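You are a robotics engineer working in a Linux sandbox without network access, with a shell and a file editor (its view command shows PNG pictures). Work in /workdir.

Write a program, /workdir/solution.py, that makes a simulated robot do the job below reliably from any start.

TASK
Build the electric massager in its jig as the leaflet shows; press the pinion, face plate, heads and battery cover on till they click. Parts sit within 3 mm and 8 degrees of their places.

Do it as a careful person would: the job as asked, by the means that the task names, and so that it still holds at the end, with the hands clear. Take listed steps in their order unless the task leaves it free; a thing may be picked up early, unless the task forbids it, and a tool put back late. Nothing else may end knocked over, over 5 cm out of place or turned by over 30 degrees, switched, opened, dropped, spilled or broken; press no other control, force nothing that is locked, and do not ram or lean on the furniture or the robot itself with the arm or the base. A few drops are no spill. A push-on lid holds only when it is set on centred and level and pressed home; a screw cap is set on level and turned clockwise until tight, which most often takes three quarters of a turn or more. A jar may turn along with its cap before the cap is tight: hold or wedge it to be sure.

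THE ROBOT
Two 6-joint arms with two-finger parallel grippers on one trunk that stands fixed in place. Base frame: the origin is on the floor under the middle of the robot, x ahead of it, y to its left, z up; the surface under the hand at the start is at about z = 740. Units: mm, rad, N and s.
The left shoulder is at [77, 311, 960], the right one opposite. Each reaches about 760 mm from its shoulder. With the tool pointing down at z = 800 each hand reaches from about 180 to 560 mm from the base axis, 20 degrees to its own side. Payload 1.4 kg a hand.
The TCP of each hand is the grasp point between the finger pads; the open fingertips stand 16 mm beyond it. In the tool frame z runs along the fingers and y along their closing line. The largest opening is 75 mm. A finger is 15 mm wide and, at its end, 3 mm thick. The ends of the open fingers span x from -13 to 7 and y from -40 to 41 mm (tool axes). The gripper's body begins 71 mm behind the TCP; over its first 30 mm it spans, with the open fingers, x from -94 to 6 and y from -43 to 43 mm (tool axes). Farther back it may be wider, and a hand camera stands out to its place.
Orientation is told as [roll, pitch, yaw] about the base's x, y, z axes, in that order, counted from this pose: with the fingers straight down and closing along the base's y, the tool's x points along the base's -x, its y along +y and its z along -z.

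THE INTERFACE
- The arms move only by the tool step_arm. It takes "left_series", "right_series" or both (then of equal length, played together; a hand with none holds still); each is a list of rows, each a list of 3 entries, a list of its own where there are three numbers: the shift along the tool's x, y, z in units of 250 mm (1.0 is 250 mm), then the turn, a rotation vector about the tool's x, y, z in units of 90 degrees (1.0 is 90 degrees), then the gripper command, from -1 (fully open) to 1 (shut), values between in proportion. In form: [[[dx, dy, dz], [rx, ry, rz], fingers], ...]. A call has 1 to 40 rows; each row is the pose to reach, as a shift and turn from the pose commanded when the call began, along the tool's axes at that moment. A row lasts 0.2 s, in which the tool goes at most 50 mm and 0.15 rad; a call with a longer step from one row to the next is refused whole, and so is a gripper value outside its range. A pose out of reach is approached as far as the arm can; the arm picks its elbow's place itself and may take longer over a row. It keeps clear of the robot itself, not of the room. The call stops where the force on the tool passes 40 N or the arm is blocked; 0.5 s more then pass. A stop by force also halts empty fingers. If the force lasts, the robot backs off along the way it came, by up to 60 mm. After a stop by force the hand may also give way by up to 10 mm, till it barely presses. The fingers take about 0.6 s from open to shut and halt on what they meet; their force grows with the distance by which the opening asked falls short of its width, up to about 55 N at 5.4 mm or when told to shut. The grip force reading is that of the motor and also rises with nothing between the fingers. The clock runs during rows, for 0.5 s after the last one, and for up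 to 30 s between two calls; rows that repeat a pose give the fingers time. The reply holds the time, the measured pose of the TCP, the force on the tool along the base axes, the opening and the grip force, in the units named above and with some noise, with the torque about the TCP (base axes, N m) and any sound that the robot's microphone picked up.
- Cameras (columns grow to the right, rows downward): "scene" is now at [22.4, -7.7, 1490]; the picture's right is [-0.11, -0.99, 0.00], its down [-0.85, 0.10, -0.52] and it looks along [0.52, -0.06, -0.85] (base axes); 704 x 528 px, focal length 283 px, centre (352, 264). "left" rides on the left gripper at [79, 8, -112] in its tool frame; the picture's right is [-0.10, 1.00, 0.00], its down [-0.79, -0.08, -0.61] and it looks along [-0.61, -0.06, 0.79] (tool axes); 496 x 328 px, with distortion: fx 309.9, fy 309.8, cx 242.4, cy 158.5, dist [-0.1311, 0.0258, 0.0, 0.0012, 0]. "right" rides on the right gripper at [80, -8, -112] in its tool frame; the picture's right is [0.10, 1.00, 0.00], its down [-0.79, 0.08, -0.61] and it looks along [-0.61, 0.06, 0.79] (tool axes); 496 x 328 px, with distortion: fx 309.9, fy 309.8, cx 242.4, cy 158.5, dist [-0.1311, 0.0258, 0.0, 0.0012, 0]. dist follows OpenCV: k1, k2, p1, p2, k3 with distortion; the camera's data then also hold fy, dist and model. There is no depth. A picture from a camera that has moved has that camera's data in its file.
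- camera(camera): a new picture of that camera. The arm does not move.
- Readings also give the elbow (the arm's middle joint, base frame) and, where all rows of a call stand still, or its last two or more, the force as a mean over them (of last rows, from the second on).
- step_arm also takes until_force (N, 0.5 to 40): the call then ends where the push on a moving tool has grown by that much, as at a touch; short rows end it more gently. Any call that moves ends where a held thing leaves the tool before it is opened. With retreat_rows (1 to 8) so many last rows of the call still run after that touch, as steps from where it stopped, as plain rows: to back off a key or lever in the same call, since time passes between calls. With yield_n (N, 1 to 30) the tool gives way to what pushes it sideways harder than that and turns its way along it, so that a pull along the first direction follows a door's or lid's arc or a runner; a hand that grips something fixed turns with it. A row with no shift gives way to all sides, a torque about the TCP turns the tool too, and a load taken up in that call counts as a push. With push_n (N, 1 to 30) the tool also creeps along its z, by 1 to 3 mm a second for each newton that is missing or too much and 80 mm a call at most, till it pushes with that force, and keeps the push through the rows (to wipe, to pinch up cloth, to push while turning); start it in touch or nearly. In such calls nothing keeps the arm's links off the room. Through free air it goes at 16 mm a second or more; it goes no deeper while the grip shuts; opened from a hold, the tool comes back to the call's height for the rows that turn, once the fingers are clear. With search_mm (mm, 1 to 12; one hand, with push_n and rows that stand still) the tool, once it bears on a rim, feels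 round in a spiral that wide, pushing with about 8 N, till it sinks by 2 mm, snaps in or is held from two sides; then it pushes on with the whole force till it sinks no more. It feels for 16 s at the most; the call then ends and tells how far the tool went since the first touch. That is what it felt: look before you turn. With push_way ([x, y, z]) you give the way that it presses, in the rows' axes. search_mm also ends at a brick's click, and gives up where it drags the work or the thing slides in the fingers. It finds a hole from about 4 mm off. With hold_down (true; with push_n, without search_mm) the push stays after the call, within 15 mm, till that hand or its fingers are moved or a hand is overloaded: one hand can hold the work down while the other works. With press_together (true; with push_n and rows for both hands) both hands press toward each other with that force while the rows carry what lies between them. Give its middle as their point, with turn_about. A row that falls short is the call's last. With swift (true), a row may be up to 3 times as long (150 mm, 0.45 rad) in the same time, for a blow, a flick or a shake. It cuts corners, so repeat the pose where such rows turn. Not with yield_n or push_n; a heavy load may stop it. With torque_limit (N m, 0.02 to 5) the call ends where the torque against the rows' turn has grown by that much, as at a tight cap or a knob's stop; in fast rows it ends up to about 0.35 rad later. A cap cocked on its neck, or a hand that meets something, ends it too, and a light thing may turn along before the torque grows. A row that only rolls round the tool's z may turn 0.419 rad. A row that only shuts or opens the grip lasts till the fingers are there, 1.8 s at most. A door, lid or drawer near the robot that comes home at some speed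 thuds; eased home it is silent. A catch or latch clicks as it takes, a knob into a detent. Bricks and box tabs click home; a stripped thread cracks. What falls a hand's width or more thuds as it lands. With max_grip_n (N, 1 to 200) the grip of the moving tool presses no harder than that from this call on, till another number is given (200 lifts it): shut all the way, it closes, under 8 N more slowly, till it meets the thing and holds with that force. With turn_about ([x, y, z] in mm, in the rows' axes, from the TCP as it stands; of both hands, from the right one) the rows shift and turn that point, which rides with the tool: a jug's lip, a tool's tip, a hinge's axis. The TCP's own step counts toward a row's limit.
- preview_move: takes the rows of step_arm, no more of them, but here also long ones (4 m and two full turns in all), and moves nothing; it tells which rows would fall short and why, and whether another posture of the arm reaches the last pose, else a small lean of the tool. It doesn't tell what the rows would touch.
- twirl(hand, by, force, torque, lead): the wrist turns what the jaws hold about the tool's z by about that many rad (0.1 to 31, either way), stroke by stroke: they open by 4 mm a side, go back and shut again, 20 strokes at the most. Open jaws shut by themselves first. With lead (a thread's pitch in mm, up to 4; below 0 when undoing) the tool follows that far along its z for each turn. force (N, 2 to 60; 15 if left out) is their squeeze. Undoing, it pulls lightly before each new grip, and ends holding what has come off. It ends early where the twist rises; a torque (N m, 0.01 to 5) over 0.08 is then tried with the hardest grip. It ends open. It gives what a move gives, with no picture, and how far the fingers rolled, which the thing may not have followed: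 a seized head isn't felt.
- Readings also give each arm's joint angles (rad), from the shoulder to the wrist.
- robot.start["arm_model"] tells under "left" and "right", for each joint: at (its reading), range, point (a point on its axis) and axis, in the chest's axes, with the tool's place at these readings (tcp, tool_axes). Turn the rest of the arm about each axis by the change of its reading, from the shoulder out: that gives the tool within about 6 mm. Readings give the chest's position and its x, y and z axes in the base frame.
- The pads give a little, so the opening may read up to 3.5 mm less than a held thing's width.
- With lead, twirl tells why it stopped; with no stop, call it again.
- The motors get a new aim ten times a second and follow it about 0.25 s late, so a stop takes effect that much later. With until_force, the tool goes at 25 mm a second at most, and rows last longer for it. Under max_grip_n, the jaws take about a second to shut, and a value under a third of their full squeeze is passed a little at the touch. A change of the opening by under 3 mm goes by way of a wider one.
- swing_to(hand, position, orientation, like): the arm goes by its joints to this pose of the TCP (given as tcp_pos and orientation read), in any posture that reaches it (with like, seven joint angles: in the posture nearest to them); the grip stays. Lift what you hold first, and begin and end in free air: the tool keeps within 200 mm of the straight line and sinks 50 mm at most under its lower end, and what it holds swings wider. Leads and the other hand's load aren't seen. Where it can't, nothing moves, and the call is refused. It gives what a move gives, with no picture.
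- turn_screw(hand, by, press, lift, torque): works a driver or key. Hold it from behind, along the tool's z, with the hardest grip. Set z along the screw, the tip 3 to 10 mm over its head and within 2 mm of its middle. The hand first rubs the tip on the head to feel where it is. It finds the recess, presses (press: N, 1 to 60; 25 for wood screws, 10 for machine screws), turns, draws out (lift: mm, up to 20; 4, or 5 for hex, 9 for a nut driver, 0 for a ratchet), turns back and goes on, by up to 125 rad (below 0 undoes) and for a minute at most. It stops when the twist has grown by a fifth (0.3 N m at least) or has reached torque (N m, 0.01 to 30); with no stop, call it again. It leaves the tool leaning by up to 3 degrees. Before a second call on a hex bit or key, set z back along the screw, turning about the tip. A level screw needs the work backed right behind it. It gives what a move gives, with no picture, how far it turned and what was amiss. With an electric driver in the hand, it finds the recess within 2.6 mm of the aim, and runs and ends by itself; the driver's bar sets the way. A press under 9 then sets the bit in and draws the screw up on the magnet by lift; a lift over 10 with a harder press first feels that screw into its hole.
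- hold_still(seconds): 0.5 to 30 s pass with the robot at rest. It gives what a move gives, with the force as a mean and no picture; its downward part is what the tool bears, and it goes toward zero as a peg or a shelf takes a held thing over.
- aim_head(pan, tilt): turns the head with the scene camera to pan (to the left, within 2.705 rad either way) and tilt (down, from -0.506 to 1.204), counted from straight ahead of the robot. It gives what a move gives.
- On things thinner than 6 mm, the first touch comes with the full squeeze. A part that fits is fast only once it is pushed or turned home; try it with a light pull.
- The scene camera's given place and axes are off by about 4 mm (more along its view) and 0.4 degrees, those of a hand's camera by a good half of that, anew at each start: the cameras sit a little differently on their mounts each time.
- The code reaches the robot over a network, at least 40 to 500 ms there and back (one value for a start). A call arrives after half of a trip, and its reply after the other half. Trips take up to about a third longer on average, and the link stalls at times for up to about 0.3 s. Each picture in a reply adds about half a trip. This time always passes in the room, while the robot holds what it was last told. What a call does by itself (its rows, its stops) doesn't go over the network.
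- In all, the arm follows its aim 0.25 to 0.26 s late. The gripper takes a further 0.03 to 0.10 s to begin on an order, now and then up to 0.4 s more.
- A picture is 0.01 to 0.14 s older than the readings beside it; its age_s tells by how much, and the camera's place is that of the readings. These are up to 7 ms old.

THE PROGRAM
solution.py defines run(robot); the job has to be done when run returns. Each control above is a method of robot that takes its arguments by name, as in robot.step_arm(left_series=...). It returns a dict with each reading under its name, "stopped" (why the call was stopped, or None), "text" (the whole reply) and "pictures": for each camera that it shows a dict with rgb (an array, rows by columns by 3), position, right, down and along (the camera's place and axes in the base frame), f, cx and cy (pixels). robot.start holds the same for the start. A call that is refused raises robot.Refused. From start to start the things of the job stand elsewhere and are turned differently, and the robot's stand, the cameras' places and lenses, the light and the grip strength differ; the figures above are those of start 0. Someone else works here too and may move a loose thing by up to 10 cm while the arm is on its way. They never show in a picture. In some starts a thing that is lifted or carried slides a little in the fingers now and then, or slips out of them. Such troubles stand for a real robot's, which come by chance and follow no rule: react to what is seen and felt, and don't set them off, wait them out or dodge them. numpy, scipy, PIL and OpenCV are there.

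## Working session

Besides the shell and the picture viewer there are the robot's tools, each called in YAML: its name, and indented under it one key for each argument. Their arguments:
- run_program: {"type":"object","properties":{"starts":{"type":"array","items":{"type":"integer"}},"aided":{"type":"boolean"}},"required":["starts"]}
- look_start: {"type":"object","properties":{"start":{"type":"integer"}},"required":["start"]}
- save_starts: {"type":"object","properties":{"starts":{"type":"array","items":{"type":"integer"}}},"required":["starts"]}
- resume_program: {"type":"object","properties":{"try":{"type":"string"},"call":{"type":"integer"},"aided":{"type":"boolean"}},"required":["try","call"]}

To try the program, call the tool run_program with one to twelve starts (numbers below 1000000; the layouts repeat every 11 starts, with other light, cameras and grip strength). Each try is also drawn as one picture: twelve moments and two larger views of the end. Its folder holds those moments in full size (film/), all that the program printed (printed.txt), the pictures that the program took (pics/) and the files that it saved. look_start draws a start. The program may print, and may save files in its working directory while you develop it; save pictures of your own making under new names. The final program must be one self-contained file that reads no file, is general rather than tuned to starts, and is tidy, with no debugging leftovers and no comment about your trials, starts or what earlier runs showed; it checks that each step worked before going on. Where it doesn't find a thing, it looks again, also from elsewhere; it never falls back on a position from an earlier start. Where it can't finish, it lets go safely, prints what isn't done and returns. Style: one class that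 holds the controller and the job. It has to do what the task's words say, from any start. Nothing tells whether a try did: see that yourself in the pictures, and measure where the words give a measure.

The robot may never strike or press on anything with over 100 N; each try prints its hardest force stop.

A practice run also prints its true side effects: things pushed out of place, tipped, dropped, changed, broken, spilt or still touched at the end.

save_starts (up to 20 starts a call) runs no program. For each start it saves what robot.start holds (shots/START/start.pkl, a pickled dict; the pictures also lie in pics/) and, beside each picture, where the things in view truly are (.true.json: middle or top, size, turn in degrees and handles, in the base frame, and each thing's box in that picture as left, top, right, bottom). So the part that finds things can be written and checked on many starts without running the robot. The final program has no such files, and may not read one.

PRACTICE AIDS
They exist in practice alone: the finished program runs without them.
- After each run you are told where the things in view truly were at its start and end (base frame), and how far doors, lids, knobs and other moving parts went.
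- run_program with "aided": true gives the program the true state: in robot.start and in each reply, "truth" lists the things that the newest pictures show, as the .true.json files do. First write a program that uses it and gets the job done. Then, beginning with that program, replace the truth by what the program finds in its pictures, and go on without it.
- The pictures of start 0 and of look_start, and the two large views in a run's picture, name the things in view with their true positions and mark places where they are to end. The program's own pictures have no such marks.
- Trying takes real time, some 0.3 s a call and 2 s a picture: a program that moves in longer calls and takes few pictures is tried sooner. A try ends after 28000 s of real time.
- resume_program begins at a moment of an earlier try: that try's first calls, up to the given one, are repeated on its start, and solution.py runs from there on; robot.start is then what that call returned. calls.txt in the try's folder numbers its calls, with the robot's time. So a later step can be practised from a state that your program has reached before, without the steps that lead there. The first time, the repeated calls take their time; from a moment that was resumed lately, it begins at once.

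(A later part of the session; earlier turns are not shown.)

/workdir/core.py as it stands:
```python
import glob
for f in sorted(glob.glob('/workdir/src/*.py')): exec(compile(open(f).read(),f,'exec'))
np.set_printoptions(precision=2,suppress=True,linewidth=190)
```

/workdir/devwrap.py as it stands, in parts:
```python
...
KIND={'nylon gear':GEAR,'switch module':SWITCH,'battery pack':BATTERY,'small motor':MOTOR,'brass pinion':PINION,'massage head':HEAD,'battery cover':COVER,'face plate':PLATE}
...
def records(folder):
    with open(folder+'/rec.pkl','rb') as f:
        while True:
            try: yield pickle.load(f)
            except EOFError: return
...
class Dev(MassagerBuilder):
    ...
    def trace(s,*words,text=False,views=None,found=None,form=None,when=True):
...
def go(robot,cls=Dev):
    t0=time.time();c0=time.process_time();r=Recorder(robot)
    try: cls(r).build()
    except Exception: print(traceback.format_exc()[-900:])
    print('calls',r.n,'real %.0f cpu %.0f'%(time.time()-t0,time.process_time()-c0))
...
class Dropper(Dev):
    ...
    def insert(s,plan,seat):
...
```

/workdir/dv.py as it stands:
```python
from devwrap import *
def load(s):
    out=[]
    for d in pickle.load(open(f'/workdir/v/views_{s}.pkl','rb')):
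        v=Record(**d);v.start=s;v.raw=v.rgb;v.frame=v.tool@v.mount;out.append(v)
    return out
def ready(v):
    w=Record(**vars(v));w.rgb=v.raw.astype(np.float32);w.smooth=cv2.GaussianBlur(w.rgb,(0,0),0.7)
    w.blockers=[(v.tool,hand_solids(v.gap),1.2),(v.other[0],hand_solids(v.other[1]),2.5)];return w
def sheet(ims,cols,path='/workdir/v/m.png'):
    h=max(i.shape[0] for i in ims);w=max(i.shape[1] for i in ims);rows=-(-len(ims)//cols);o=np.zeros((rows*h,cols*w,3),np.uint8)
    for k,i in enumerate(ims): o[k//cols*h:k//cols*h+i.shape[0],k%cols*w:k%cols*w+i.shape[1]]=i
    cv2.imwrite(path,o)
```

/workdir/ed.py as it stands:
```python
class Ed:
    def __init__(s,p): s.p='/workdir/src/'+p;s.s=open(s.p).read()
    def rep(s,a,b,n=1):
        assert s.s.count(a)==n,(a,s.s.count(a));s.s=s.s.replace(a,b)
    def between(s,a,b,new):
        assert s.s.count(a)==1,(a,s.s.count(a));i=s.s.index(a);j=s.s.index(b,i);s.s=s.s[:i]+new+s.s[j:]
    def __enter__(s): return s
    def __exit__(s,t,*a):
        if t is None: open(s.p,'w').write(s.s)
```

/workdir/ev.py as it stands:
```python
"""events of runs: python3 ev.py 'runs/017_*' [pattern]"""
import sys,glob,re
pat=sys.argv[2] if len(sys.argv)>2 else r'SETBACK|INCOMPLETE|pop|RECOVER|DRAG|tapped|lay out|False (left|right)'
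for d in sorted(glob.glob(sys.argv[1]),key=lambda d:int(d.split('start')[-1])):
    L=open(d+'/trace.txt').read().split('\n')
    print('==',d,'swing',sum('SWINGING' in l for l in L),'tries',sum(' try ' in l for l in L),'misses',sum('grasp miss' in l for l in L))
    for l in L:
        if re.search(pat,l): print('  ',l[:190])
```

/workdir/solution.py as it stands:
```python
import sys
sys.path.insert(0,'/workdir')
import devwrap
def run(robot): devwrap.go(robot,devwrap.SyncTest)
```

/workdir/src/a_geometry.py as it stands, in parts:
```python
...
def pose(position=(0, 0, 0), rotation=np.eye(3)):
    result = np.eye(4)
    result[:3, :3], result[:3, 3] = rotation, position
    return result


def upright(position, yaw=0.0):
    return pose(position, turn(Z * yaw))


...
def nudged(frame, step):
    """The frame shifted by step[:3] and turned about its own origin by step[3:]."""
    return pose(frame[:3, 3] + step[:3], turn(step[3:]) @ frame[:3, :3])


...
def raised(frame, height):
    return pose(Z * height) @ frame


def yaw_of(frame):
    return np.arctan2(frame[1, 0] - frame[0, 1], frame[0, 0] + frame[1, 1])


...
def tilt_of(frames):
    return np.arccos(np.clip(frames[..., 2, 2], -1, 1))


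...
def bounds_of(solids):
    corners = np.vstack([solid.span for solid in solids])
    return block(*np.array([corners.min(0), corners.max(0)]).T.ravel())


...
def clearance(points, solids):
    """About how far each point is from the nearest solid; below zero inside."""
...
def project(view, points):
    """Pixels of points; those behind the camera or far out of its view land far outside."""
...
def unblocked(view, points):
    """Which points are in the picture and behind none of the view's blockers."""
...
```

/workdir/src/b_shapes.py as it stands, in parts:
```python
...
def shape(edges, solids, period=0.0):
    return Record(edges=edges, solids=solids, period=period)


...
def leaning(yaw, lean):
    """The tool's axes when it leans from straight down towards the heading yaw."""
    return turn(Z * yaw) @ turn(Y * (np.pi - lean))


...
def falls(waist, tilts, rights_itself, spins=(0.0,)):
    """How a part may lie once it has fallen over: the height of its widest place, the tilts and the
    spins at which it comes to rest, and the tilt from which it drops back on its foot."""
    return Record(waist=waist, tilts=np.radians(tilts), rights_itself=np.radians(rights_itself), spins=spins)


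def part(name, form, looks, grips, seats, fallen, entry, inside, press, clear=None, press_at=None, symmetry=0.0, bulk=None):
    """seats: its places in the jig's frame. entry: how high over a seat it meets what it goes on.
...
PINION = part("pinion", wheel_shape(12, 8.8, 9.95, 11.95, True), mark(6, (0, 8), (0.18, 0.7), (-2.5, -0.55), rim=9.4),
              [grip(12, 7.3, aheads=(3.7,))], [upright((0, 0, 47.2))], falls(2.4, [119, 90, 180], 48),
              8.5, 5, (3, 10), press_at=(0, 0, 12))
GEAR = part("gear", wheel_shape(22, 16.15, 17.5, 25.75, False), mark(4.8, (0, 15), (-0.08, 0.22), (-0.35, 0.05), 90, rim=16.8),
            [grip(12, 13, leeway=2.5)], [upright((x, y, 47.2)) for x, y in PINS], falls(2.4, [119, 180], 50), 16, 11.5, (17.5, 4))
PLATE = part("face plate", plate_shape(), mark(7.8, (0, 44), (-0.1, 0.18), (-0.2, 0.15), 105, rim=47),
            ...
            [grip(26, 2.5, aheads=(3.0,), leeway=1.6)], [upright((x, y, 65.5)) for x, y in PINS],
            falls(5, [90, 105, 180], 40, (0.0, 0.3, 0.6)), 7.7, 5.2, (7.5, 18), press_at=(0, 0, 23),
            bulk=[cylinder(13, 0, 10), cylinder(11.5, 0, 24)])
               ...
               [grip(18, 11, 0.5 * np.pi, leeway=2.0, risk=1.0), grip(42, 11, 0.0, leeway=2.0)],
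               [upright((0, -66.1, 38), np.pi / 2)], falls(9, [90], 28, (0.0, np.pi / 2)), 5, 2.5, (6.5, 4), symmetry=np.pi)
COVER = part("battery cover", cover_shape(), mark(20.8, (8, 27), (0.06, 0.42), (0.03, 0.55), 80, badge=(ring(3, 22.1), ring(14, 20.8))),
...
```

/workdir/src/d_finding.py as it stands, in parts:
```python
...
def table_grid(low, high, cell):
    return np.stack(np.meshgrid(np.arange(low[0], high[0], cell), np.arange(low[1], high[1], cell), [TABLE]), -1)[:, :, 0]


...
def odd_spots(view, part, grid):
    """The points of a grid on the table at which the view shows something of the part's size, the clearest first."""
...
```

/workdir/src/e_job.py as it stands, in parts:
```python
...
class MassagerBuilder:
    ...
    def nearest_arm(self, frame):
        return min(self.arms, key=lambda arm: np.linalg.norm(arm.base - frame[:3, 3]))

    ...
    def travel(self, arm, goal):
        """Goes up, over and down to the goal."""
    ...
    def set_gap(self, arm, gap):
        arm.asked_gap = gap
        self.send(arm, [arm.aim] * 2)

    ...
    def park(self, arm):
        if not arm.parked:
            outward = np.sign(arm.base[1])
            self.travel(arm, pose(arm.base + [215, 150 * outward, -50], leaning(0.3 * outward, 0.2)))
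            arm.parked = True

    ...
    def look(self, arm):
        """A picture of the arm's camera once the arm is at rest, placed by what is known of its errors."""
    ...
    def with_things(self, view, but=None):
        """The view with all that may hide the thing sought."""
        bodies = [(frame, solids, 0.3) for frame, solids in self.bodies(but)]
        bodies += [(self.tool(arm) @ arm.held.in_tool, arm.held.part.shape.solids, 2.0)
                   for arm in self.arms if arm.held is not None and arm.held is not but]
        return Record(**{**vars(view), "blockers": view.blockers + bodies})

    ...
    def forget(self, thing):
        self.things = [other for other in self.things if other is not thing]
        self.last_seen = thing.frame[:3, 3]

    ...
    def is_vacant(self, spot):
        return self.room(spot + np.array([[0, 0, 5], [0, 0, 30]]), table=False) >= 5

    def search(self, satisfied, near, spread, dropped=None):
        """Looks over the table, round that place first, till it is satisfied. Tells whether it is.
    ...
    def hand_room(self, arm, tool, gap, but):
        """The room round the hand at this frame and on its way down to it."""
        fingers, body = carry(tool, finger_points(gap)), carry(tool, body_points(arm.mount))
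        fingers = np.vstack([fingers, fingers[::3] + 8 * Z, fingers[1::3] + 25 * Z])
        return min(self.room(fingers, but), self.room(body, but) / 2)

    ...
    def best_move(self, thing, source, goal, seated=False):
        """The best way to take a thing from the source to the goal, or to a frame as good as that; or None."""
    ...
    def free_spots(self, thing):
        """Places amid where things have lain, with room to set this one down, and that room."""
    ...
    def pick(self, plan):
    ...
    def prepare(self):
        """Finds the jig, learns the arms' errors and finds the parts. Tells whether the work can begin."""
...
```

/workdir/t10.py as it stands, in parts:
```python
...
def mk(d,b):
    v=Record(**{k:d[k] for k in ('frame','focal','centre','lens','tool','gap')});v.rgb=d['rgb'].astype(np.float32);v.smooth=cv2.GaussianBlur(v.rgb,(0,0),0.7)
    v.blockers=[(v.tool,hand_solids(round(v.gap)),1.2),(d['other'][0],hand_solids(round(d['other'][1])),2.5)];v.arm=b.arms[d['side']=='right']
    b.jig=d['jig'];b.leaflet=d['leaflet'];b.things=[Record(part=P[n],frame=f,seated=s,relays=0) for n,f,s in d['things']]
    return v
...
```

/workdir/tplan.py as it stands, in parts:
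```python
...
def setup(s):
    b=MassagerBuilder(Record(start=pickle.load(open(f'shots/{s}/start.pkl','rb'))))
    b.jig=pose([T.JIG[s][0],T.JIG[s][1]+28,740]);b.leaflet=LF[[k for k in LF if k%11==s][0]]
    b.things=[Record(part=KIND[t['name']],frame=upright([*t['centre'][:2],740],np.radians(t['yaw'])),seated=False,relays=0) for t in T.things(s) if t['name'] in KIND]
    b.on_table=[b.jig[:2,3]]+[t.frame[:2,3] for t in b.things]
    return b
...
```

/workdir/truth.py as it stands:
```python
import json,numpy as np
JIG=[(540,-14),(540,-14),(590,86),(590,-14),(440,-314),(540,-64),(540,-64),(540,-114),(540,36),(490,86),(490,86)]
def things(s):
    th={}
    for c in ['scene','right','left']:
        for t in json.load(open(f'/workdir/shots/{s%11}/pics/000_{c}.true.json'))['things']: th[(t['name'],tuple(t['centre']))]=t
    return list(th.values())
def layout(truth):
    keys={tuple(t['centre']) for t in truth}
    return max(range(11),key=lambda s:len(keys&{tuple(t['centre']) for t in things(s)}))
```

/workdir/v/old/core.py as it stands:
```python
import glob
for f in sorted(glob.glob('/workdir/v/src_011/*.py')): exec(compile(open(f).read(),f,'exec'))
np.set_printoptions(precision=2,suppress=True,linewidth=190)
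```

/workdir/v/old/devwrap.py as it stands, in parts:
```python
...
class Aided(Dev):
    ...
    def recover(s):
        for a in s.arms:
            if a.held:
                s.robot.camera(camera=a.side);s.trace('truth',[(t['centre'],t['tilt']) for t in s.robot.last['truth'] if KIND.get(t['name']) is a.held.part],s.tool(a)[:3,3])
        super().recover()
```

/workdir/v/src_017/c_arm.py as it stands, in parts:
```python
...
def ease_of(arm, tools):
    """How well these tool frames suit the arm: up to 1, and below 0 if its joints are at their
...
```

View /workdir/v/m.png

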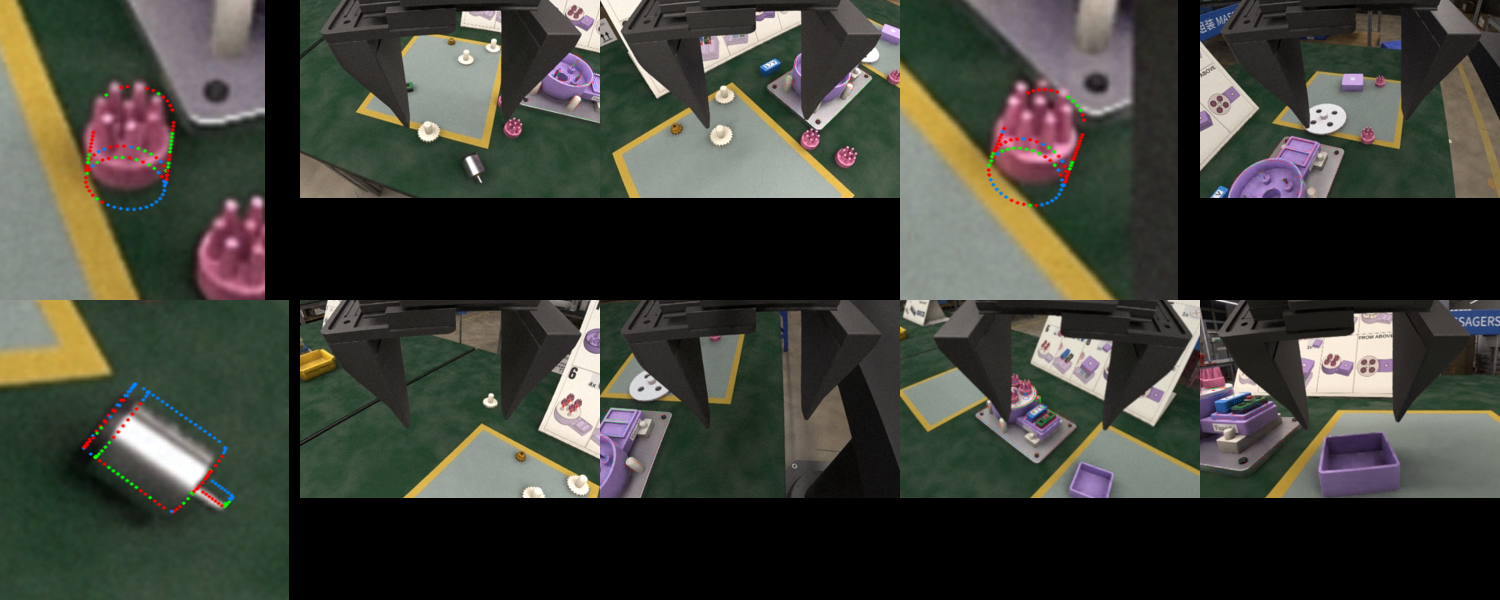

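```bash
cd /workdir && cat rp.py; ls runs/017_start43 | head -20; grep -n "" runs/017_start43/trace.txt | sed -n '18,40p' | cut -c1-170
```

```text
"""helpers: picture of record n"""
from devwrap import *
def recs(folder): return list(records(folder))
def pic(R,n):
    while R[n][0]!='camera': n+=1
    name,kw,r=R[n];return r['pictures'][kw['camera']]
def show(folder,ns,cols=3,path='/workdir/v/m.png',scale=1.0,crop=(0,0,704,528)):
    import mont
    R=recs(folder);ims=[]
    for n in ns:
        im=np.ascontiguousarray(np.asarray(pic(R,n)['rgb'],np.uint8)[::-1,::-1,::-1][crop[1]:crop[3],crop[0]:crop[2]]);cv2.putText(im,str(n),(3,14),0,0.5,(0,255,255),1);ims.append(cv2.resize(im,None,fx=scale,fy=scale))
    mont.mont(ims,path,cols,flip=False)
if __name__=='__main__':
    z=sys.argv[1]=='-z';a=sys.argv[1+z:]
    show(a[0],[int(x) for x in a[1:]],*((4,'/workdir/v/m.png',1.6,(140,128,360,328)) if z else ()))
calls.txt
film
film.png
ov
pics
printed.txt
rec.pkl
solution.py
trace.txt
18: 48 t145 PLAN motor True left 24 25.0 [1.0 1.0] [15.0 1.8] 2.3 [298.6 247.4] [488.7 113.2] 
19: 51 t158 sight motor 0.55 True 150 [-1.4 -3.7 2.6 0.08 0.01 -0.01] 
20: 53 t163 sight motor 0.57 True 150 [-0.30 0.27 0.29 0.07 0.18 0.05] 
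21: 53 t163 grasp miss [0.93 0.87 1.2 -0.17 -0.40 0.06] 
22: 54 t164 gripped 22.4 53.9 
23: 55 t167 INCOMPLETE stopped in row 12 (left hand): the held thing left the tool; the commanded pose is now the measured one 0.00  | stopped in row 12 (left hand): the 
24: 55 t167 SETBACK the motor slipped out 
25: 55 t167 RECOVER motor 0.00 22.4 [344.7 232.6 906.8] 
```

```bash
cd /workdir && cat >> devwrap.py <<'EOF'
class Scatter(Dev):
    """drops every part somewhere, then records views of them (aided: with the truth)"""
    def dump(s,view,tag):
        s.views.append(dict(n=s.robot.n,tag=tag,rgb=view.rgb.astype('uint8'),frame=view.frame,focal=view.focal,centre=view.centre,lens=view.lens,tool=view.tool,gap=view.gap,side=view.arm.side,
              other=(s.tool(s.other(view.arm)),s.other(view.arm).gap),jig=s.jig,leaflet=s.leaflet,things=[],truth=s.robot.last.get('truth')))
    def build(s):
        s.views=[];rng=np.random.default_rng(int(os.getcwd().split('start')[-1]));s.prepare();drops=[]
        for thing in list(s.things):
            try:
                s.measured={};s.tried=[]
                spots,free=s.free_spots(thing)
                far=np.min([np.linalg.norm((spots-d[1])[:,:2],axis=1) for d in drops]+[np.full(len(spots),100)],0)
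                cost=np.abs(np.min([np.linalg.norm((spots-a.base)[:,:2],axis=1) for a in s.arms],0)-420)/3-np.minimum(free,60)-far+np.linalg.norm(spots-thing.frame[:3,3],axis=1)/8
                plan=s.best_move(thing,thing.frame,upright(spots[np.argmin(cost)],yaw_of(thing.frame)))
                if not plan: continue
                s.pick(plan);arm=plan.arm;goal=raised(plan.goal@plan.grasp,115)
                tilts=[nudged(goal,np.r_[0,0,0,rng.normal(0,0.45,2),0]) for _ in range(12)]
                goal=next((t for t in tilts if ease_of(arm,t)>0.2),goal)
                s.travel(arm,goal);arm.held=None;s.set_gap(arm,plan.hold.width+12)
                drops.append((thing.part.name,plan.goal[:3,3],np.degrees(tilt_of(goal@thing.in_tool))));s.trace('DROP',*drops[-1]);s.forget(thing)
            except Setback as e: s.trace('SETBACK',e);s.recover()
        seen={}
        def stock(view,*a):
            s.dump(view,'far')
            for t in s.robot.last.get('truth') or []: seen[t['name'],round(t['centre'][0]/6),round(t['centre'][1]/6)]=t
        s.take_stock=stock;s.search(lambda:len(s.views)>=14,s.jig[:3,3]-[100,0,0],300)
        for t in seen.values():
            if t['name'] not in KIND: continue
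            place=np.array([*t['centre'][:2],TABLE+8]);arm=s.nearest_arm(pose(place));heading=np.arctan2(*(place-arm.base)[1::-1])
            for lean,h,sw in ((0.7,45,rng.uniform(-0.6,0.6)),(0.4,45,rng.uniform(-0.9,0.9))):
                tool=pose(place+Z*(h+10),leaning(heading+sw,lean))
                if ease_of(arm,tool)>0 and s.hand_room(arm,tool,40,None)>8:
                    with contextlib.suppress(Setback): s.go(arm,tool,{COVER.name:68,BATTERY.name:54}.get(KIND[t['name']].name,40));s.dump(s.look(arm),t['name'])
        for arm in s.arms: s.park(arm)
        pickle.dump(s.views,open('views.pkl','wb'));pickle.dump(drops,open('drops.pkl','wb'))
EOF
sed -i 's/devwrap.SyncTest/devwrap.Scatter/' solution.py; python3 - <<'EOF'
import json,glob
print(open(glob.glob('/workdir/shots/0/pics/*scene.true.json')[0]).read()[:500])
import sys;sys.path.insert(0,'/workdir')
import devwrap as D
for i,(n,k,r) in enumerate(D.records('/workdir/runs/011_start12')):
    if n=='camera' and r.get('truth'): print(r['truth'][0]);break
EOF
```

```text
{"time_s": 0.0, "things": [{"name": "small motor", "centre": [628.0, 167.0, 760.0], "size": [24.0, 24.0, 40.0], "yaw": -177.0, "tilt": 0, "foot_top_z": [740.0, 780.0], "box": [274, 224, 283, 235]}, {"name": "nylon gear", "centre": [495.0, 313.0, 753.0], "size": [32.0, 32.0, 26.0], "yaw": 103.0, "tilt": 0, "foot_top_z": [740.0, 766.0], "box": [225, 266, 237, 276]}, {"name": "nylon gear", "centre": [556.0, 179.0, 753.0], "size": [32.0, 32.0, 26.0], "yaw": 162.0, "tilt": 0, "foot_top_z": [740.0, 76
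{'name': 'small motor', 'centre': [406.0, -184.0, 760.0], 'size': [24.0, 24.0, 40.0], 'yaw': 175.0, 'tilt': 0, 'foot_top_z': [740.0, 780.0]}
```

run_program:
  starts: [0,1,5,7,9,10]
  aided: true

```text
start 0: the program ran to its end; ended at 724 s after 269 calls; force stops 0; side effects: none; picture: runs/019_start0/film.png
truly, at the start (base frame, mm): small motor middle [628.0, 167.0, 760.0], turned -177.0 degrees; nylon gear middle [495.0, 313.0, 753.0], turned 103.0 degrees; nylon gear middle [556.0, 179.0, 753.0], turned 162.0 degrees; nylon gear middle [383.0, 51.0, 753.0], turned 90.0 degrees; nylon gear middle [503.0, 389.0, 753.0], turned -75.0 degrees; battery pack middle [462.0, 242.0, 749.0], turned 163.0 degrees; switch module middle [430.0, 409.0, 749.0], turned 44.0 degrees; brass pinion middle [632.0, 309.0, 746.0], turned -24.0 degrees; face plate middle [581.0, -172.0, 749.0], turned -36.0 degrees; massage head middle [330.0, -326.0, 752.0], turned 51.0 degrees; massage head middle [354.0, -263.0, 752.0], turned 100.0 degrees; massage head middle [602.0, -304.0, 752.0], turned -68.0 degrees; battery cover middle [413.0, -169.0, 751.0], turned -2.0 degrees; massager housing middle [540.0, -14.0, 775.0], turned -90.0 degrees
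truly, at the end (base frame, mm): small motor middle [469.0, 185.0, 752.0], turned 142.0 degrees; nylon gear middle [425.0, 231.0, 751.0], turned -149.0 degrees; nylon gear middle [543.0, 235.0, 753.0], turned -128.0 degrees; nylon gear middle [412.0, 48.0, 753.0], turned 69.0 degrees; nylon gear middle [513.0, 374.0, 753.0], turned 15.0 degrees; battery pack middle [488.0, 282.0, 749.0], turned -92.0 degrees; switch module middle [430.0, 396.0, 749.0], turned 3.0 degrees; brass pinion middle [600.0, 383.0, 746.0], turned -38.0 degrees; face plate middle [528.0, -182.0, 749.0], turned -34.0 degrees; massage head middle [502.0, -286.0, 752.0], turned 59.0 degrees; massage head middle [394.0, -50.0, 752.0], turned 111.0 degrees; massage head middle [333.0, -222.0, 752.0], turned 122.0 degrees; massage head middle [589.0, -286.0, 752.0], turned -78.0 degrees; battery cover middle [398.0, -168.0, 751.0], turned -2.0 degrees
calls 269 real 1113 cpu 56

start 1: the program ran to its end; ended at 699 s after 246 calls; force stops 0; side effects: none; picture: runs/019_start1/film.png
truly, at the start (base frame, mm): small motor middle [406.0, -184.0, 760.0], turned 175.0 degrees; nylon gear middle [456.0, -37.0, 753.0], turned -66.0 degrees; nylon gear middle [701.0, 357.0, 753.0], turned -75.0 degrees; nylon gear middle [560.0, -174.0, 753.0], turned -28.0 degrees; nylon gear middle [554.0, 330.0, 753.0], turned -123.0 degrees; battery pack middle [619.0, 259.0, 749.0], turned 28.0 degrees; switch module middle [455.0, 57.0, 749.0], turned 99.0 degrees; brass pinion middle [648.0, -20.0, 746.0], turned -29.0 degrees; face plate middle [687.0, -244.0, 749.0], turned 80.0 degrees; massage head middle [435.0, -111.0, 752.0], turned -164.0 degrees; massage head middle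 [398.0, 38.0, 752.0], turned 78.0 degrees; massage head middle [499.0, -127.0, 752.0], turned -148.0 degrees; massage head middle [469.0, -239.0, 752.0], turned -167.0 degrees; battery cover middle [503.0, -360.0, 751.0], turned -51.0 degrees; massager housing middle [540.0, -14.0, 775.0], turned -90.0 degrees
truly, at the end (base frame, mm): small motor middle [397.0, -192.0, 760.0], turned 155.0 degrees; nylon gear middle [456.0, 154.0, 753.0], turned -66.0 degrees; nylon gear middle [635.0, 321.0, 753.0], turned -88.0 degrees; nylon gear middle [497.0, -198.0, 751.0], turned -45.0 degrees; nylon gear middle [554.0, 313.0, 753.0], turned -148.0 degrees; battery pack middle [682.0, 290.0, 749.0], turned -44.0 degrees; switch module middle [638.0, 206.0, 748.0], turned 98.0 degrees; brass pinion middle [467.0, 344.0, 746.0], turned 65.0 degrees; face plate middle [605.0, -289.0, 749.0], turned 81.0 degrees; massage head middle [370.0, -173.0, 752.0], turned -142.0 degrees; massage head middle [603.0, 224.0, 752.0], turned 52.0 degrees; massage head middle [403.0, -96.0, 752.0], turned 143.0 degrees; massage head middle [637.0, -201.0, 752.0], turned -96.0 degrees; battery cover middle [506.0, -363.0, 751.0], turned -56.0 degrees
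calls 246 real 1023 cpu 50

start 5: the program ran to its end; ended at 687 s after 272 calls; force stops 0; side effects: none; picture: runs/019_start5/film.png
truly, at the start (base frame, mm): small motor middle [339.0, 237.0, 760.0], turned 174.0 degrees; nylon gear middle [582.0, 188.0, 753.0], turned -72.0 degrees; nylon gear middle [403.0, 51.0, 753.0], turned 41.0 degrees; nylon gear middle [562.0, 114.0, 753.0], turned 101.0 degrees; nylon gear middle [635.0, 249.0, 753.0], turned -180.0 degrees; battery pack middle [410.0, 196.0, 749.0], turned -165.0 degrees; switch module middle [563.0, 391.0, 749.0], turned 147.0 degrees; brass pinion middle [529.0, 293.0, 746.0], turned -64.0 degrees; face plate middle [381.0, -118.0, 749.0], turned 149.0 degrees; massage head middle [428.0, -398.0, 752.0], turned 8.0 degrees; massage head middle [580.0, -362.0, 752.0], turned -9.0 degrees; massage head middle [463.0, -295.0, 752.0], turned 98.0 degrees; massage head middle [462.0, 60.0, 752.0], turned -50.0 degrees; battery cover middle [394.0, -273.0, 751.0], turned -102.0 degrees; massager housing middle [540.0, -64.0, 775.0], turned -90.0 degrees
truly, at the end (base frame, mm): small motor middle [436.0, 172.0, 752.0], turned -98.0 degrees; nylon gear middle [623.0, 159.0, 751.0], turned -137.0 degrees; nylon gear middle [379.0, 32.0, 753.0], turned 51.0 degrees; nylon gear middle [501.0, 220.0, 753.0], turned 100.0 degrees; nylon gear middle [614.0, 267.0, 753.0], turned -171.0 degrees; battery pack middle [497.0, 352.0, 749.0], turned 76.0 degrees; switch module middle [545.0, 377.0, 749.0], turned 108.0 degrees; brass pinion middle [514.0, 292.0, 746.0], turned -71.0 degrees; face plate middle [394.0, -59.0, 749.0], turned 57.0 degrees; massage head middle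 [549.0, -469.0, 752.0], turned 96.0 degrees; massage head middle [551.0, -317.0, 754.0], turned 2.0 degrees; massage head middle [449.0, -294.0, 752.0], turned 49.0 degrees; massage head middle [526.0, 70.0, 752.0], turned -170.0 degrees; battery cover middle [510.0, -331.0, 751.0], turned 130.0 degrees
calls 272 real 1083 cpu 59

start 7: the program ran to its end; ended at 638 s after 251 calls; force stops 0; side effects: none; picture: runs/019_start7/film.png
truly, at the start (base frame, mm): small motor middle [381.0, 58.0, 760.0], turned -34.0 degrees; nylon gear middle [598.0, 112.0, 753.0], turned 113.0 degrees; nylon gear middle [474.0, 88.0, 753.0], turned -77.0 degrees; nylon gear middle [476.0, 305.0, 753.0], turned 115.0 degrees; nylon gear middle [410.0, 116.0, 753.0], turned -48.0 degrees; battery pack middle [406.0, -38.0, 749.0], turned 118.0 degrees; switch module middle [503.0, 1.0, 749.0], turned -116.0 degrees; brass pinion middle [595.0, -2.0, 746.0], turned -50.0 degrees; face plate middle [422.0, -191.0, 749.0], turned 88.0 degrees; massage head middle [563.0, -239.0, 752.0], turned -51.0 degrees; massage head middle [527.0, -532.0, 752.0], turned -117.0 degrees; massage head middle [589.0, -339.0, 752.0], turned 64.0 degrees; massage head middle [523.0, -375.0, 752.0], turned -10.0 degrees; battery cover middle [371.0, -494.0, 751.0], turned -96.0 degrees; massager housing middle [540.0, -114.0, 775.0], turned -90.0 degrees
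truly, at the end (base frame, mm): small motor middle [357.0, 52.0, 752.0], turned -113.0 degrees; nylon gear middle [625.0, 47.0, 753.0], turned 111.0 degrees; nylon gear middle [501.0, 30.0, 751.0], turned 3.0 degrees; nylon gear middle [486.0, 252.0, 753.0], turned -155.0 degrees; nylon gear middle [501.0, 79.0, 751.0], turned -122.0 degrees; battery pack middle [441.0, 22.0, 749.0], turned 149.0 degrees; switch module middle [391.0, -143.0, 749.0], turned -139.0 degrees; brass pinion middle [467.0, 179.0, 746.0], turned -11.0 degrees; face plate middle [406.0, -320.0, 749.0], turned -3.0 degrees; massage head middle [511.0, -281.0, 752.0], turned 9.0 degrees; massage head middle [470.0, -499.0, 752.0], turned -177.0 degrees; massage head middle [580.0, -395.0, 752.0], turned -22.0 degrees; massage head middle [471.0, -385.0, 752.0], turned -159.0 degrees; battery cover middle [352.0, -513.0, 751.0], turned -119.0 degrees
calls 251 real 1036 cpu 44

start 9: the program ran to its end; ended at 782 s after 281 calls; force stops 0; side effects: none; picture: runs/019_start9/film.png
truly, at the start (base frame, mm): small motor middle [483.0, 294.0, 760.0], turned 92.0 degrees; nylon gear middle [557.0, 368.0, 753.0], turned 163.0 degrees; nylon gear middle [295.0, 186.0, 753.0], turned -8.0 degrees; nylon gear middle [434.0, 351.0, 753.0], turned 157.0 degrees; nylon gear middle [352.0, 270.0, 753.0], turned 120.0 degrees; battery pack middle [287.0, 116.0, 749.0], turned -1.0 degrees; switch module middle [302.0, 428.0, 749.0], turned -28.0 degrees; brass pinion middle [408.0, 198.0, 746.0], turned -176.0 degrees; face plate middle [551.0, -83.0, 749.0], turned 174.0 degrees; massage head middle [360.0, 124.0, 752.0], turned 118.0 degrees; massage head middle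 [324.0, 42.0, 752.0], turned -30.0 degrees; massage head middle [572.0, 148.0, 752.0], turned 173.0 degrees; massage head middle [562.0, -183.0, 752.0], turned 162.0 degrees; battery cover middle [569.0, -296.0, 751.0], turned -75.0 degrees; massager housing middle [490.0, 86.0, 775.0], turned -90.0 degrees
truly, at the end (base frame, mm): small motor middle [488.0, 291.0, 760.0], turned 86.0 degrees; nylon gear middle [537.0, 333.0, 753.0], turned 133.0 degrees; nylon gear middle [304.0, 187.0, 753.0], turned -7.0 degrees; nylon gear middle [450.0, 338.0, 751.0], turned -10.0 degrees; nylon gear middle [410.0, 164.0, 753.0], turned 84.0 degrees; battery pack middle [271.0, -31.0, 749.0], turned -26.0 degrees; switch module middle [358.0, 437.0, 749.0], turned -11.0 degrees; brass pinion middle [467.0, 231.0, 746.0], turned 143.0 degrees; face plate middle [478.0, -179.0, 749.0], turned 83.0 degrees; massage head middle [350.0, 198.0, 752.0], turned 150.0 degrees; massage head middle [408.0, -66.0, 752.0], turned 43.0 degrees; massage head middle [431.0, -111.0, 752.0], turned 128.0 degrees; massage head middle [529.0, -65.0, 752.0], turned -171.0 degrees; battery cover middle [516.0, -289.0, 751.0], turned -57.0 degrees; massager housing middle [490.0, 86.0, 775.0], turned -90.0 degrees
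calls 281 real 1121 cpu 64

start 10: the program ran to its end; ended at 655 s after 253 calls; force stops 0; side effects: none; picture: runs/019_start10/film.png
truly, at the start (base frame, mm): small motor middle [303.0, 247.0, 760.0], turned 115.0 degrees; nylon gear middle [584.0, 251.0, 753.0], turned -109.0 degrees; nylon gear middle [675.0, 473.0, 753.0], turned 14.0 degrees; nylon gear middle [334.0, 313.0, 753.0], turned -177.0 degrees; nylon gear middle [523.0, 301.0, 753.0], turned -131.0 degrees; battery pack middle [583.0, 141.0, 749.0], turned 178.0 degrees; switch module middle [404.0, 394.0, 749.0], turned -150.0 degrees; brass pinion middle [579.0, 350.0, 746.0], turned -142.0 degrees; face plate middle [497.0, -78.0, 749.0], turned -175.0 degrees; massage head middle [375.0, 188.0, 752.0], turned -137.0 degrees; massage head middle [396.0, -48.0, 752.0], turned -164.0 degrees; massage head middle [428.0, 205.0, 752.0], turned 114.0 degrees; massage head middle [404.0, -241.0, 752.0], turned -167.0 degrees; battery cover middle [474.0, -220.0, 751.0], turned 13.0 degrees; massager housing middle [490.0, 86.0, 775.0], turned -90.0 degrees
truly, at the end (base frame, mm): small motor middle [353.0, 190.0, 760.0], turned -174.0 degrees; nylon gear middle [570.0, 411.0, 753.0], turned -84.0 degrees; nylon gear middle [609.0, 451.0, 753.0], turned 43.0 degrees; nylon gear middle [360.0, 296.0, 753.0], turned -176.0 degrees; nylon gear middle [529.0, 403.0, 751.0], turned 66.0 degrees; battery pack middle [339.0, -9.0, 749.0], turned -150.0 degrees; switch module middle [446.0, 351.0, 749.0], turned -149.0 degrees; brass pinion middle [584.0, 373.0, 747.0], turned -179.0 degrees; face plate middle [497.0, -110.0, 749.0], turned 96.0 degrees; massage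 head middle [342.0, 104.0, 752.0], turned 76.0 degrees; massage head middle [312.0, -67.0, 752.0], turned 176.0 degrees; massage head middle [472.0, 244.0, 752.0], turned 114.0 degrees; massage head middle [402.0, -159.0, 752.0], turned -78.0 degrees; battery cover middle [503.0, -246.0, 751.0], turned -163.0 degrees; massager housing middle [490.0, 86.0, 775.0], turned -90.0 degrees
calls 253 real 1040 cpu 41
```

```bash
cd /workdir && python3 - <<'EOF'
import pickle,glob,collections
for d in sorted(glob.glob('runs/019_*')):
    V=pickle.load(open(d+'/views.pkl','rb'));seen={}
    for v in V:
        for t in v['truth'] or []: seen[t['name'],round(t['centre'][0]/6),round(t['centre'][1]/6)]=t
    print(d,len(V),[(t['name'].split()[-1],t['tilt']) for t in seen.values() if t['tilt']>3], [round(x[2]) for x in pickle.load(open(d+'/drops.pkl','rb'))])
EOF
python3 ev.py 'runs/019_*' 'SETBACK|INCOMPLETE'
```

```text
runs/019_start0 42 [('motor', 90), ('gear', 116), ('pack', 90)] [5, 23, 33, 30, 16, 30, 13, 27, 28, 14, 35, 20, 25, 43]
runs/019_start1 39 [('gear', 116), ('pack', 90), ('module', 90), ('head', 102), ('head', 103), ('pinion', 180)] [23, 12, 23, 29, 33, 55, 17, 16, 42, 13, 5, 35, 36]
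runs/019_start10 42 [('gear', 180), ('gear', 116), ('pinion', 109)] [34, 48, 16, 17, 10, 46, 42, 38, 18, 16, 21, 22, 25]
runs/019_start5 41 [('motor', 90), ('gear', 116), ('pack', 180), ('head', 180), ('head', 167), ('head', 103), ('cover', 180)] [40, 8, 9, 23, 12, 58, 38, 34, 35, 23, 34, 36, 8]
runs/019_start7 41 [('motor', 90), ('gear', 116), ('gear', 116), ('pack', 180), ('head', 180)] [7, 6, 37, 12, 35, 15, 37, 2, 25, 6, 3, 30, 17]
runs/019_start9 38 [('gear', 116), ('pack', 180), ('head', 103), ('head', 103)] [22, 10, 41, 46, 7, 8, 45, 20, 18, 15, 36, 33, 64]
== runs/019_start0 swing 0 tries 0 misses 21
== runs/019_start1 swing 1 tries 0 misses 16
    50 t154 SETBACK the head isn't where it was 
== runs/019_start5 swing 4 tries 0 misses 18
   170 t436 SETBACK the pinion isn't gripped well 
== runs/019_start7 swing 3 tries 0 misses 17
   103 t269 SETBACK the gear isn't where it was 
== runs/019_start9 swing 7 tries 0 misses 18
   124 t364 INCOMPLETE stopped in row 9 (left hand): the held thing left the tool; the commanded pose is now the measured one 0.00  | stopped in row 9 (left hand): the held thing left the tool;
   124 t364 SETBACK the motor slipped out 
== runs/019_start10 swing 0 tries 0 misses 18
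    55 t156 SETBACK the head isn't where it was 
```

```bash
cd /workdir && cat > t11.py <<'EOF'
from t10 import *
def allviews():
    import glob
    for d in sorted(glob.glob('runs/019_*')):
        V=pickle.load(open(d+'/views.pkl','rb'));seen={}
        for v in V:
            for t in v['truth'] or []: seen[t['name'],round(t['centre'][0]/6),round(t['centre'][1]/6)]=t
        for v in V: v['all']=[t for t in seen.values() if t['name'] in KIND];v['run']=int(d.split('start')[-1]);yield v
if __name__=='__main__':
    b=setup(0);ims=[];done=set()
    for d in allviews():
        v=mk(d,b)
        for t in d['all']:
            c=np.array(t['centre']);key=(d['run'],t['name'],c[0]//9,c[1]//9)
            if t['tilt']>3 and d['tag']==t['name'] and key not in done and np.linalg.norm(c-v.tool[:3,3])<70:
                done.add(key);p=project(v,c).astype(int);im=np.pad(d['rgb'],((70,70),(70,70),(0,0)))[p[1]:p[1]+140,p[0]:p[0]+140][::-1,::-1,::-1]
                im=cv2.resize(np.ascontiguousarray(im),(200,200));cv2.putText(im,f"{d['run']} {t['name'].split()[-1]} {t['tilt']}",(2,14),0,0.5,(0,255,255),1);ims.append(im)
    sheet(ims,7)
EOF
python3 t11.py
```

```text
Traceback (most recent call last):
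  File "/workdir/t11.py", line 17, in <module>
    im=cv2.resize(np.ascontiguousarray(im),(200,200));cv2.putText(im,f"{d['run']} {t['name'].split()[-1]} {t['tilt']}",(2,14),0,0.5,(0,255,255),1);ims.append(im)
cv2.error: OpenCV(4.12.0) /io/opencv/modules/imgproc/src/resize.cpp:4208: error: (-215:Assertion failed) !ssize.empty() in function 'resize'
```

View /workdir/v/m.png

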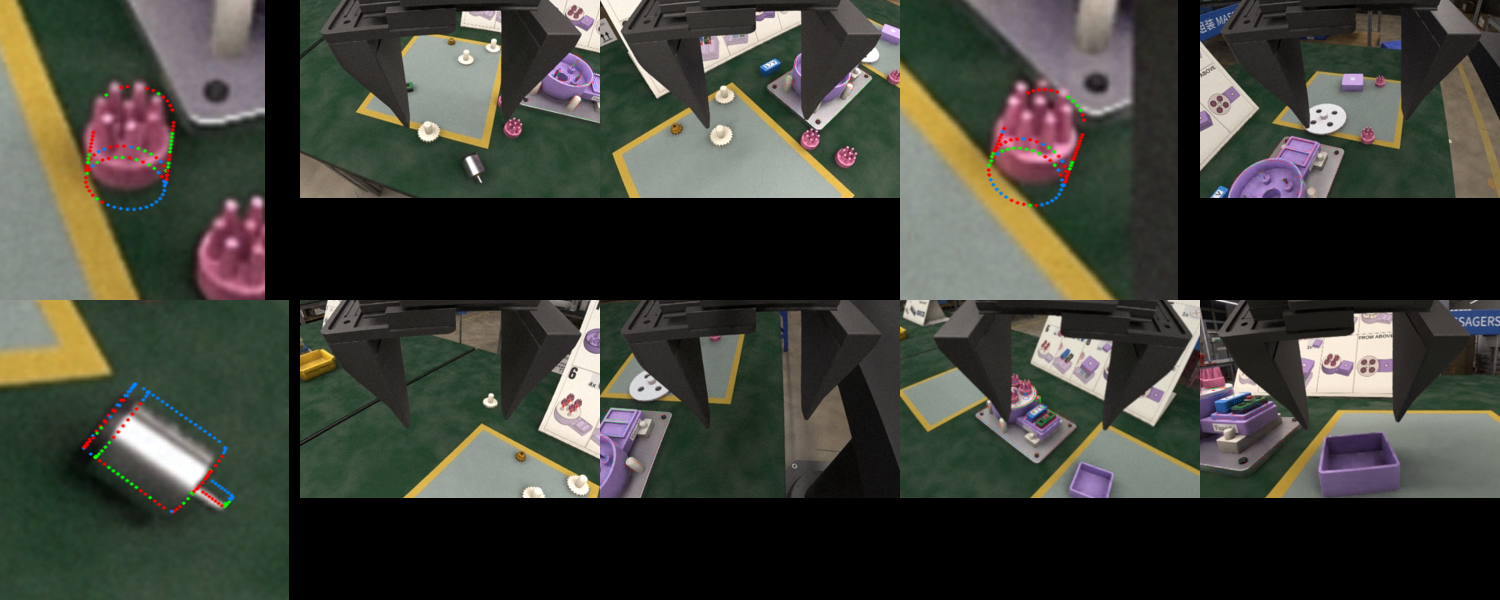

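```bash
cd /workdir && sed -i 's/and np.linalg.norm(c-v.tool\[:3,3\])<70:/and np.linalg.norm(c-v.tool[:3,3])<70 and in_picture(v,project(v,c)):/' t11.py && python3 t11.py
```

```text
(no output)
```

View /workdir/v/m.png

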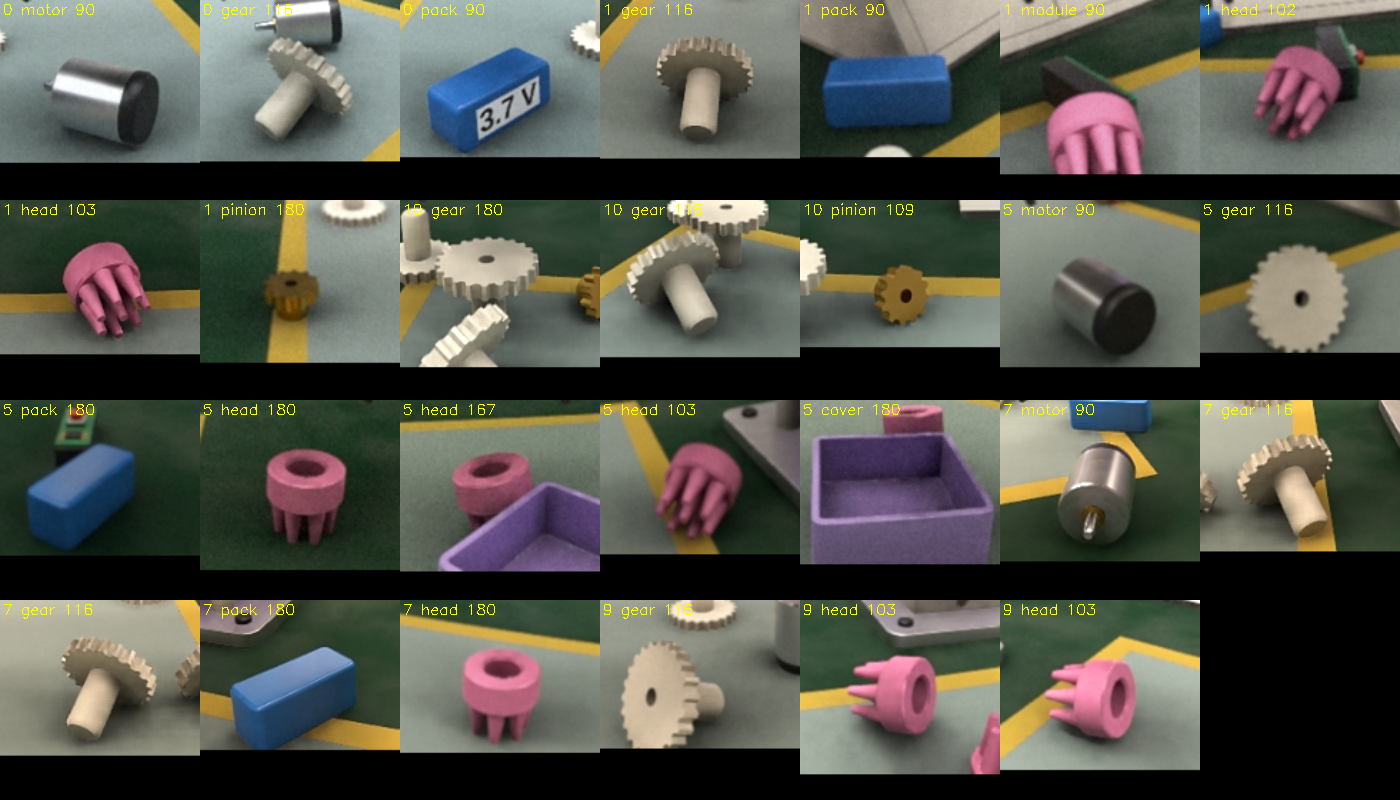

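```bash
cd /workdir && python3 - <<'EOF'
from ed import *
with Ed('b_shapes.py') as e:
    e.rep('falls(2.4, [119, 90, 180], 48)','falls(2.4, [109, 180], 48)')
    e.rep('falls(2.4, [119, 180], 50)','falls(2.4, [116, 180], 50)')
    e.rep('falls(5, [90, 105, 180], 40, (0.0, 0.3, 0.6))','falls(5, [103, 167, 180], 40, (0.0, 0.45))')
    e.rep('falls(9, [90], 28, (0.0, np.pi / 2))','falls(9, [90, 180], 28, (0.0, np.pi / 2))')
EOF
cat > t12.py <<'EOF'
from t11 import *
import collections
def inner(part):
    lo,hi=bounds_of(part.shape.solids).span
    g=np.stack(np.meshgrid(*[np.linspace(a,b,9) for a,b in zip(lo,hi)]),-1).reshape(-1,3)
    return g[clearance(g,part.shape.solids)<-1]
def known(b,d,but):
    b.things=[]
    for t in d['all']:
        if t is but: continue
        p=KIND[t['name']];c=np.array(t['centre'])
        b.things.append(Record(part=p,frame=upright([c[0],c[1],740],np.radians(t['yaw'])+(np.pi/2 if p.symmetry==np.pi else 0)),seated=False,relays=0))
if __name__=='__main__':
    b=setup(0);R=collections.defaultdict(list)
    for d in allviews():
        if d['tag']!='far': continue
        v=mk(d,b);eye=v.frame[:3,3]
        for t in d['all']:
            c=np.array(t['centre']);part=KIND[t['name']]
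            if t['tilt']<=3 or np.linalg.norm(c-eye)>380: continue
            known(b,d,t);seen=b.with_things(v)
            if unblocked(seen,c+12*np.array([[1,0,0],[-1,0,0],[0,1,0],[0,-1,0],[0,0,1]])).mean()<1: continue
            spots=odd_spots(seen,part,table_grid(np.maximum(eye[:2]-330,[170,-900]),eye[:2]+330,CELL))
            spots=[s for s in spots if np.linalg.norm(s-eye)<380 and b.is_vacant(s)]
            ds=[np.linalg.norm((s-c)[:2]) for s in spots]
            k=next((i for i,x in enumerate(ds) if x<20),None)
            R[part.name].append((k,None if k is None else round(ds[k]),len(spots)))
    for k,r in R.items(): print(k,r)
EOF
OMP_NUM_THREADS=1 python3 t12.py
```

```text
battery [(0, 17, 4), (1, 19, 11), (0, 13, 2), (None, None, 13)]
motor [(0, 12, 5), (0, 14, 9), (0, 19, 8), (0, 11, 2), (None, None, 9)]
gear [(0, 12, 7), (0, 9, 3), (0, 11, 8), (0, 10, 8), (2, 12, 7), (0, 11, 12), (0, 15, 12), (0, 11, 5), (0, 3, 5), (0, 4, 3)]
pinion [(0, 8, 33), (0, 8, 22)]
head [(0, 18, 15), (0, 18, 15), (0, 14, 8), (0, 18, 10), (0, 17, 19), (0, 13, 12), (None, None, 18), (0, 10, 8), (None, None, 1), (0, 9, 5), (0, 16, 7), (0, 19, 24), (0, 14, 11), (0, 15, 13)]
switch [(0, 4, 4)]
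battery cover [(0, 13, 1)]
```

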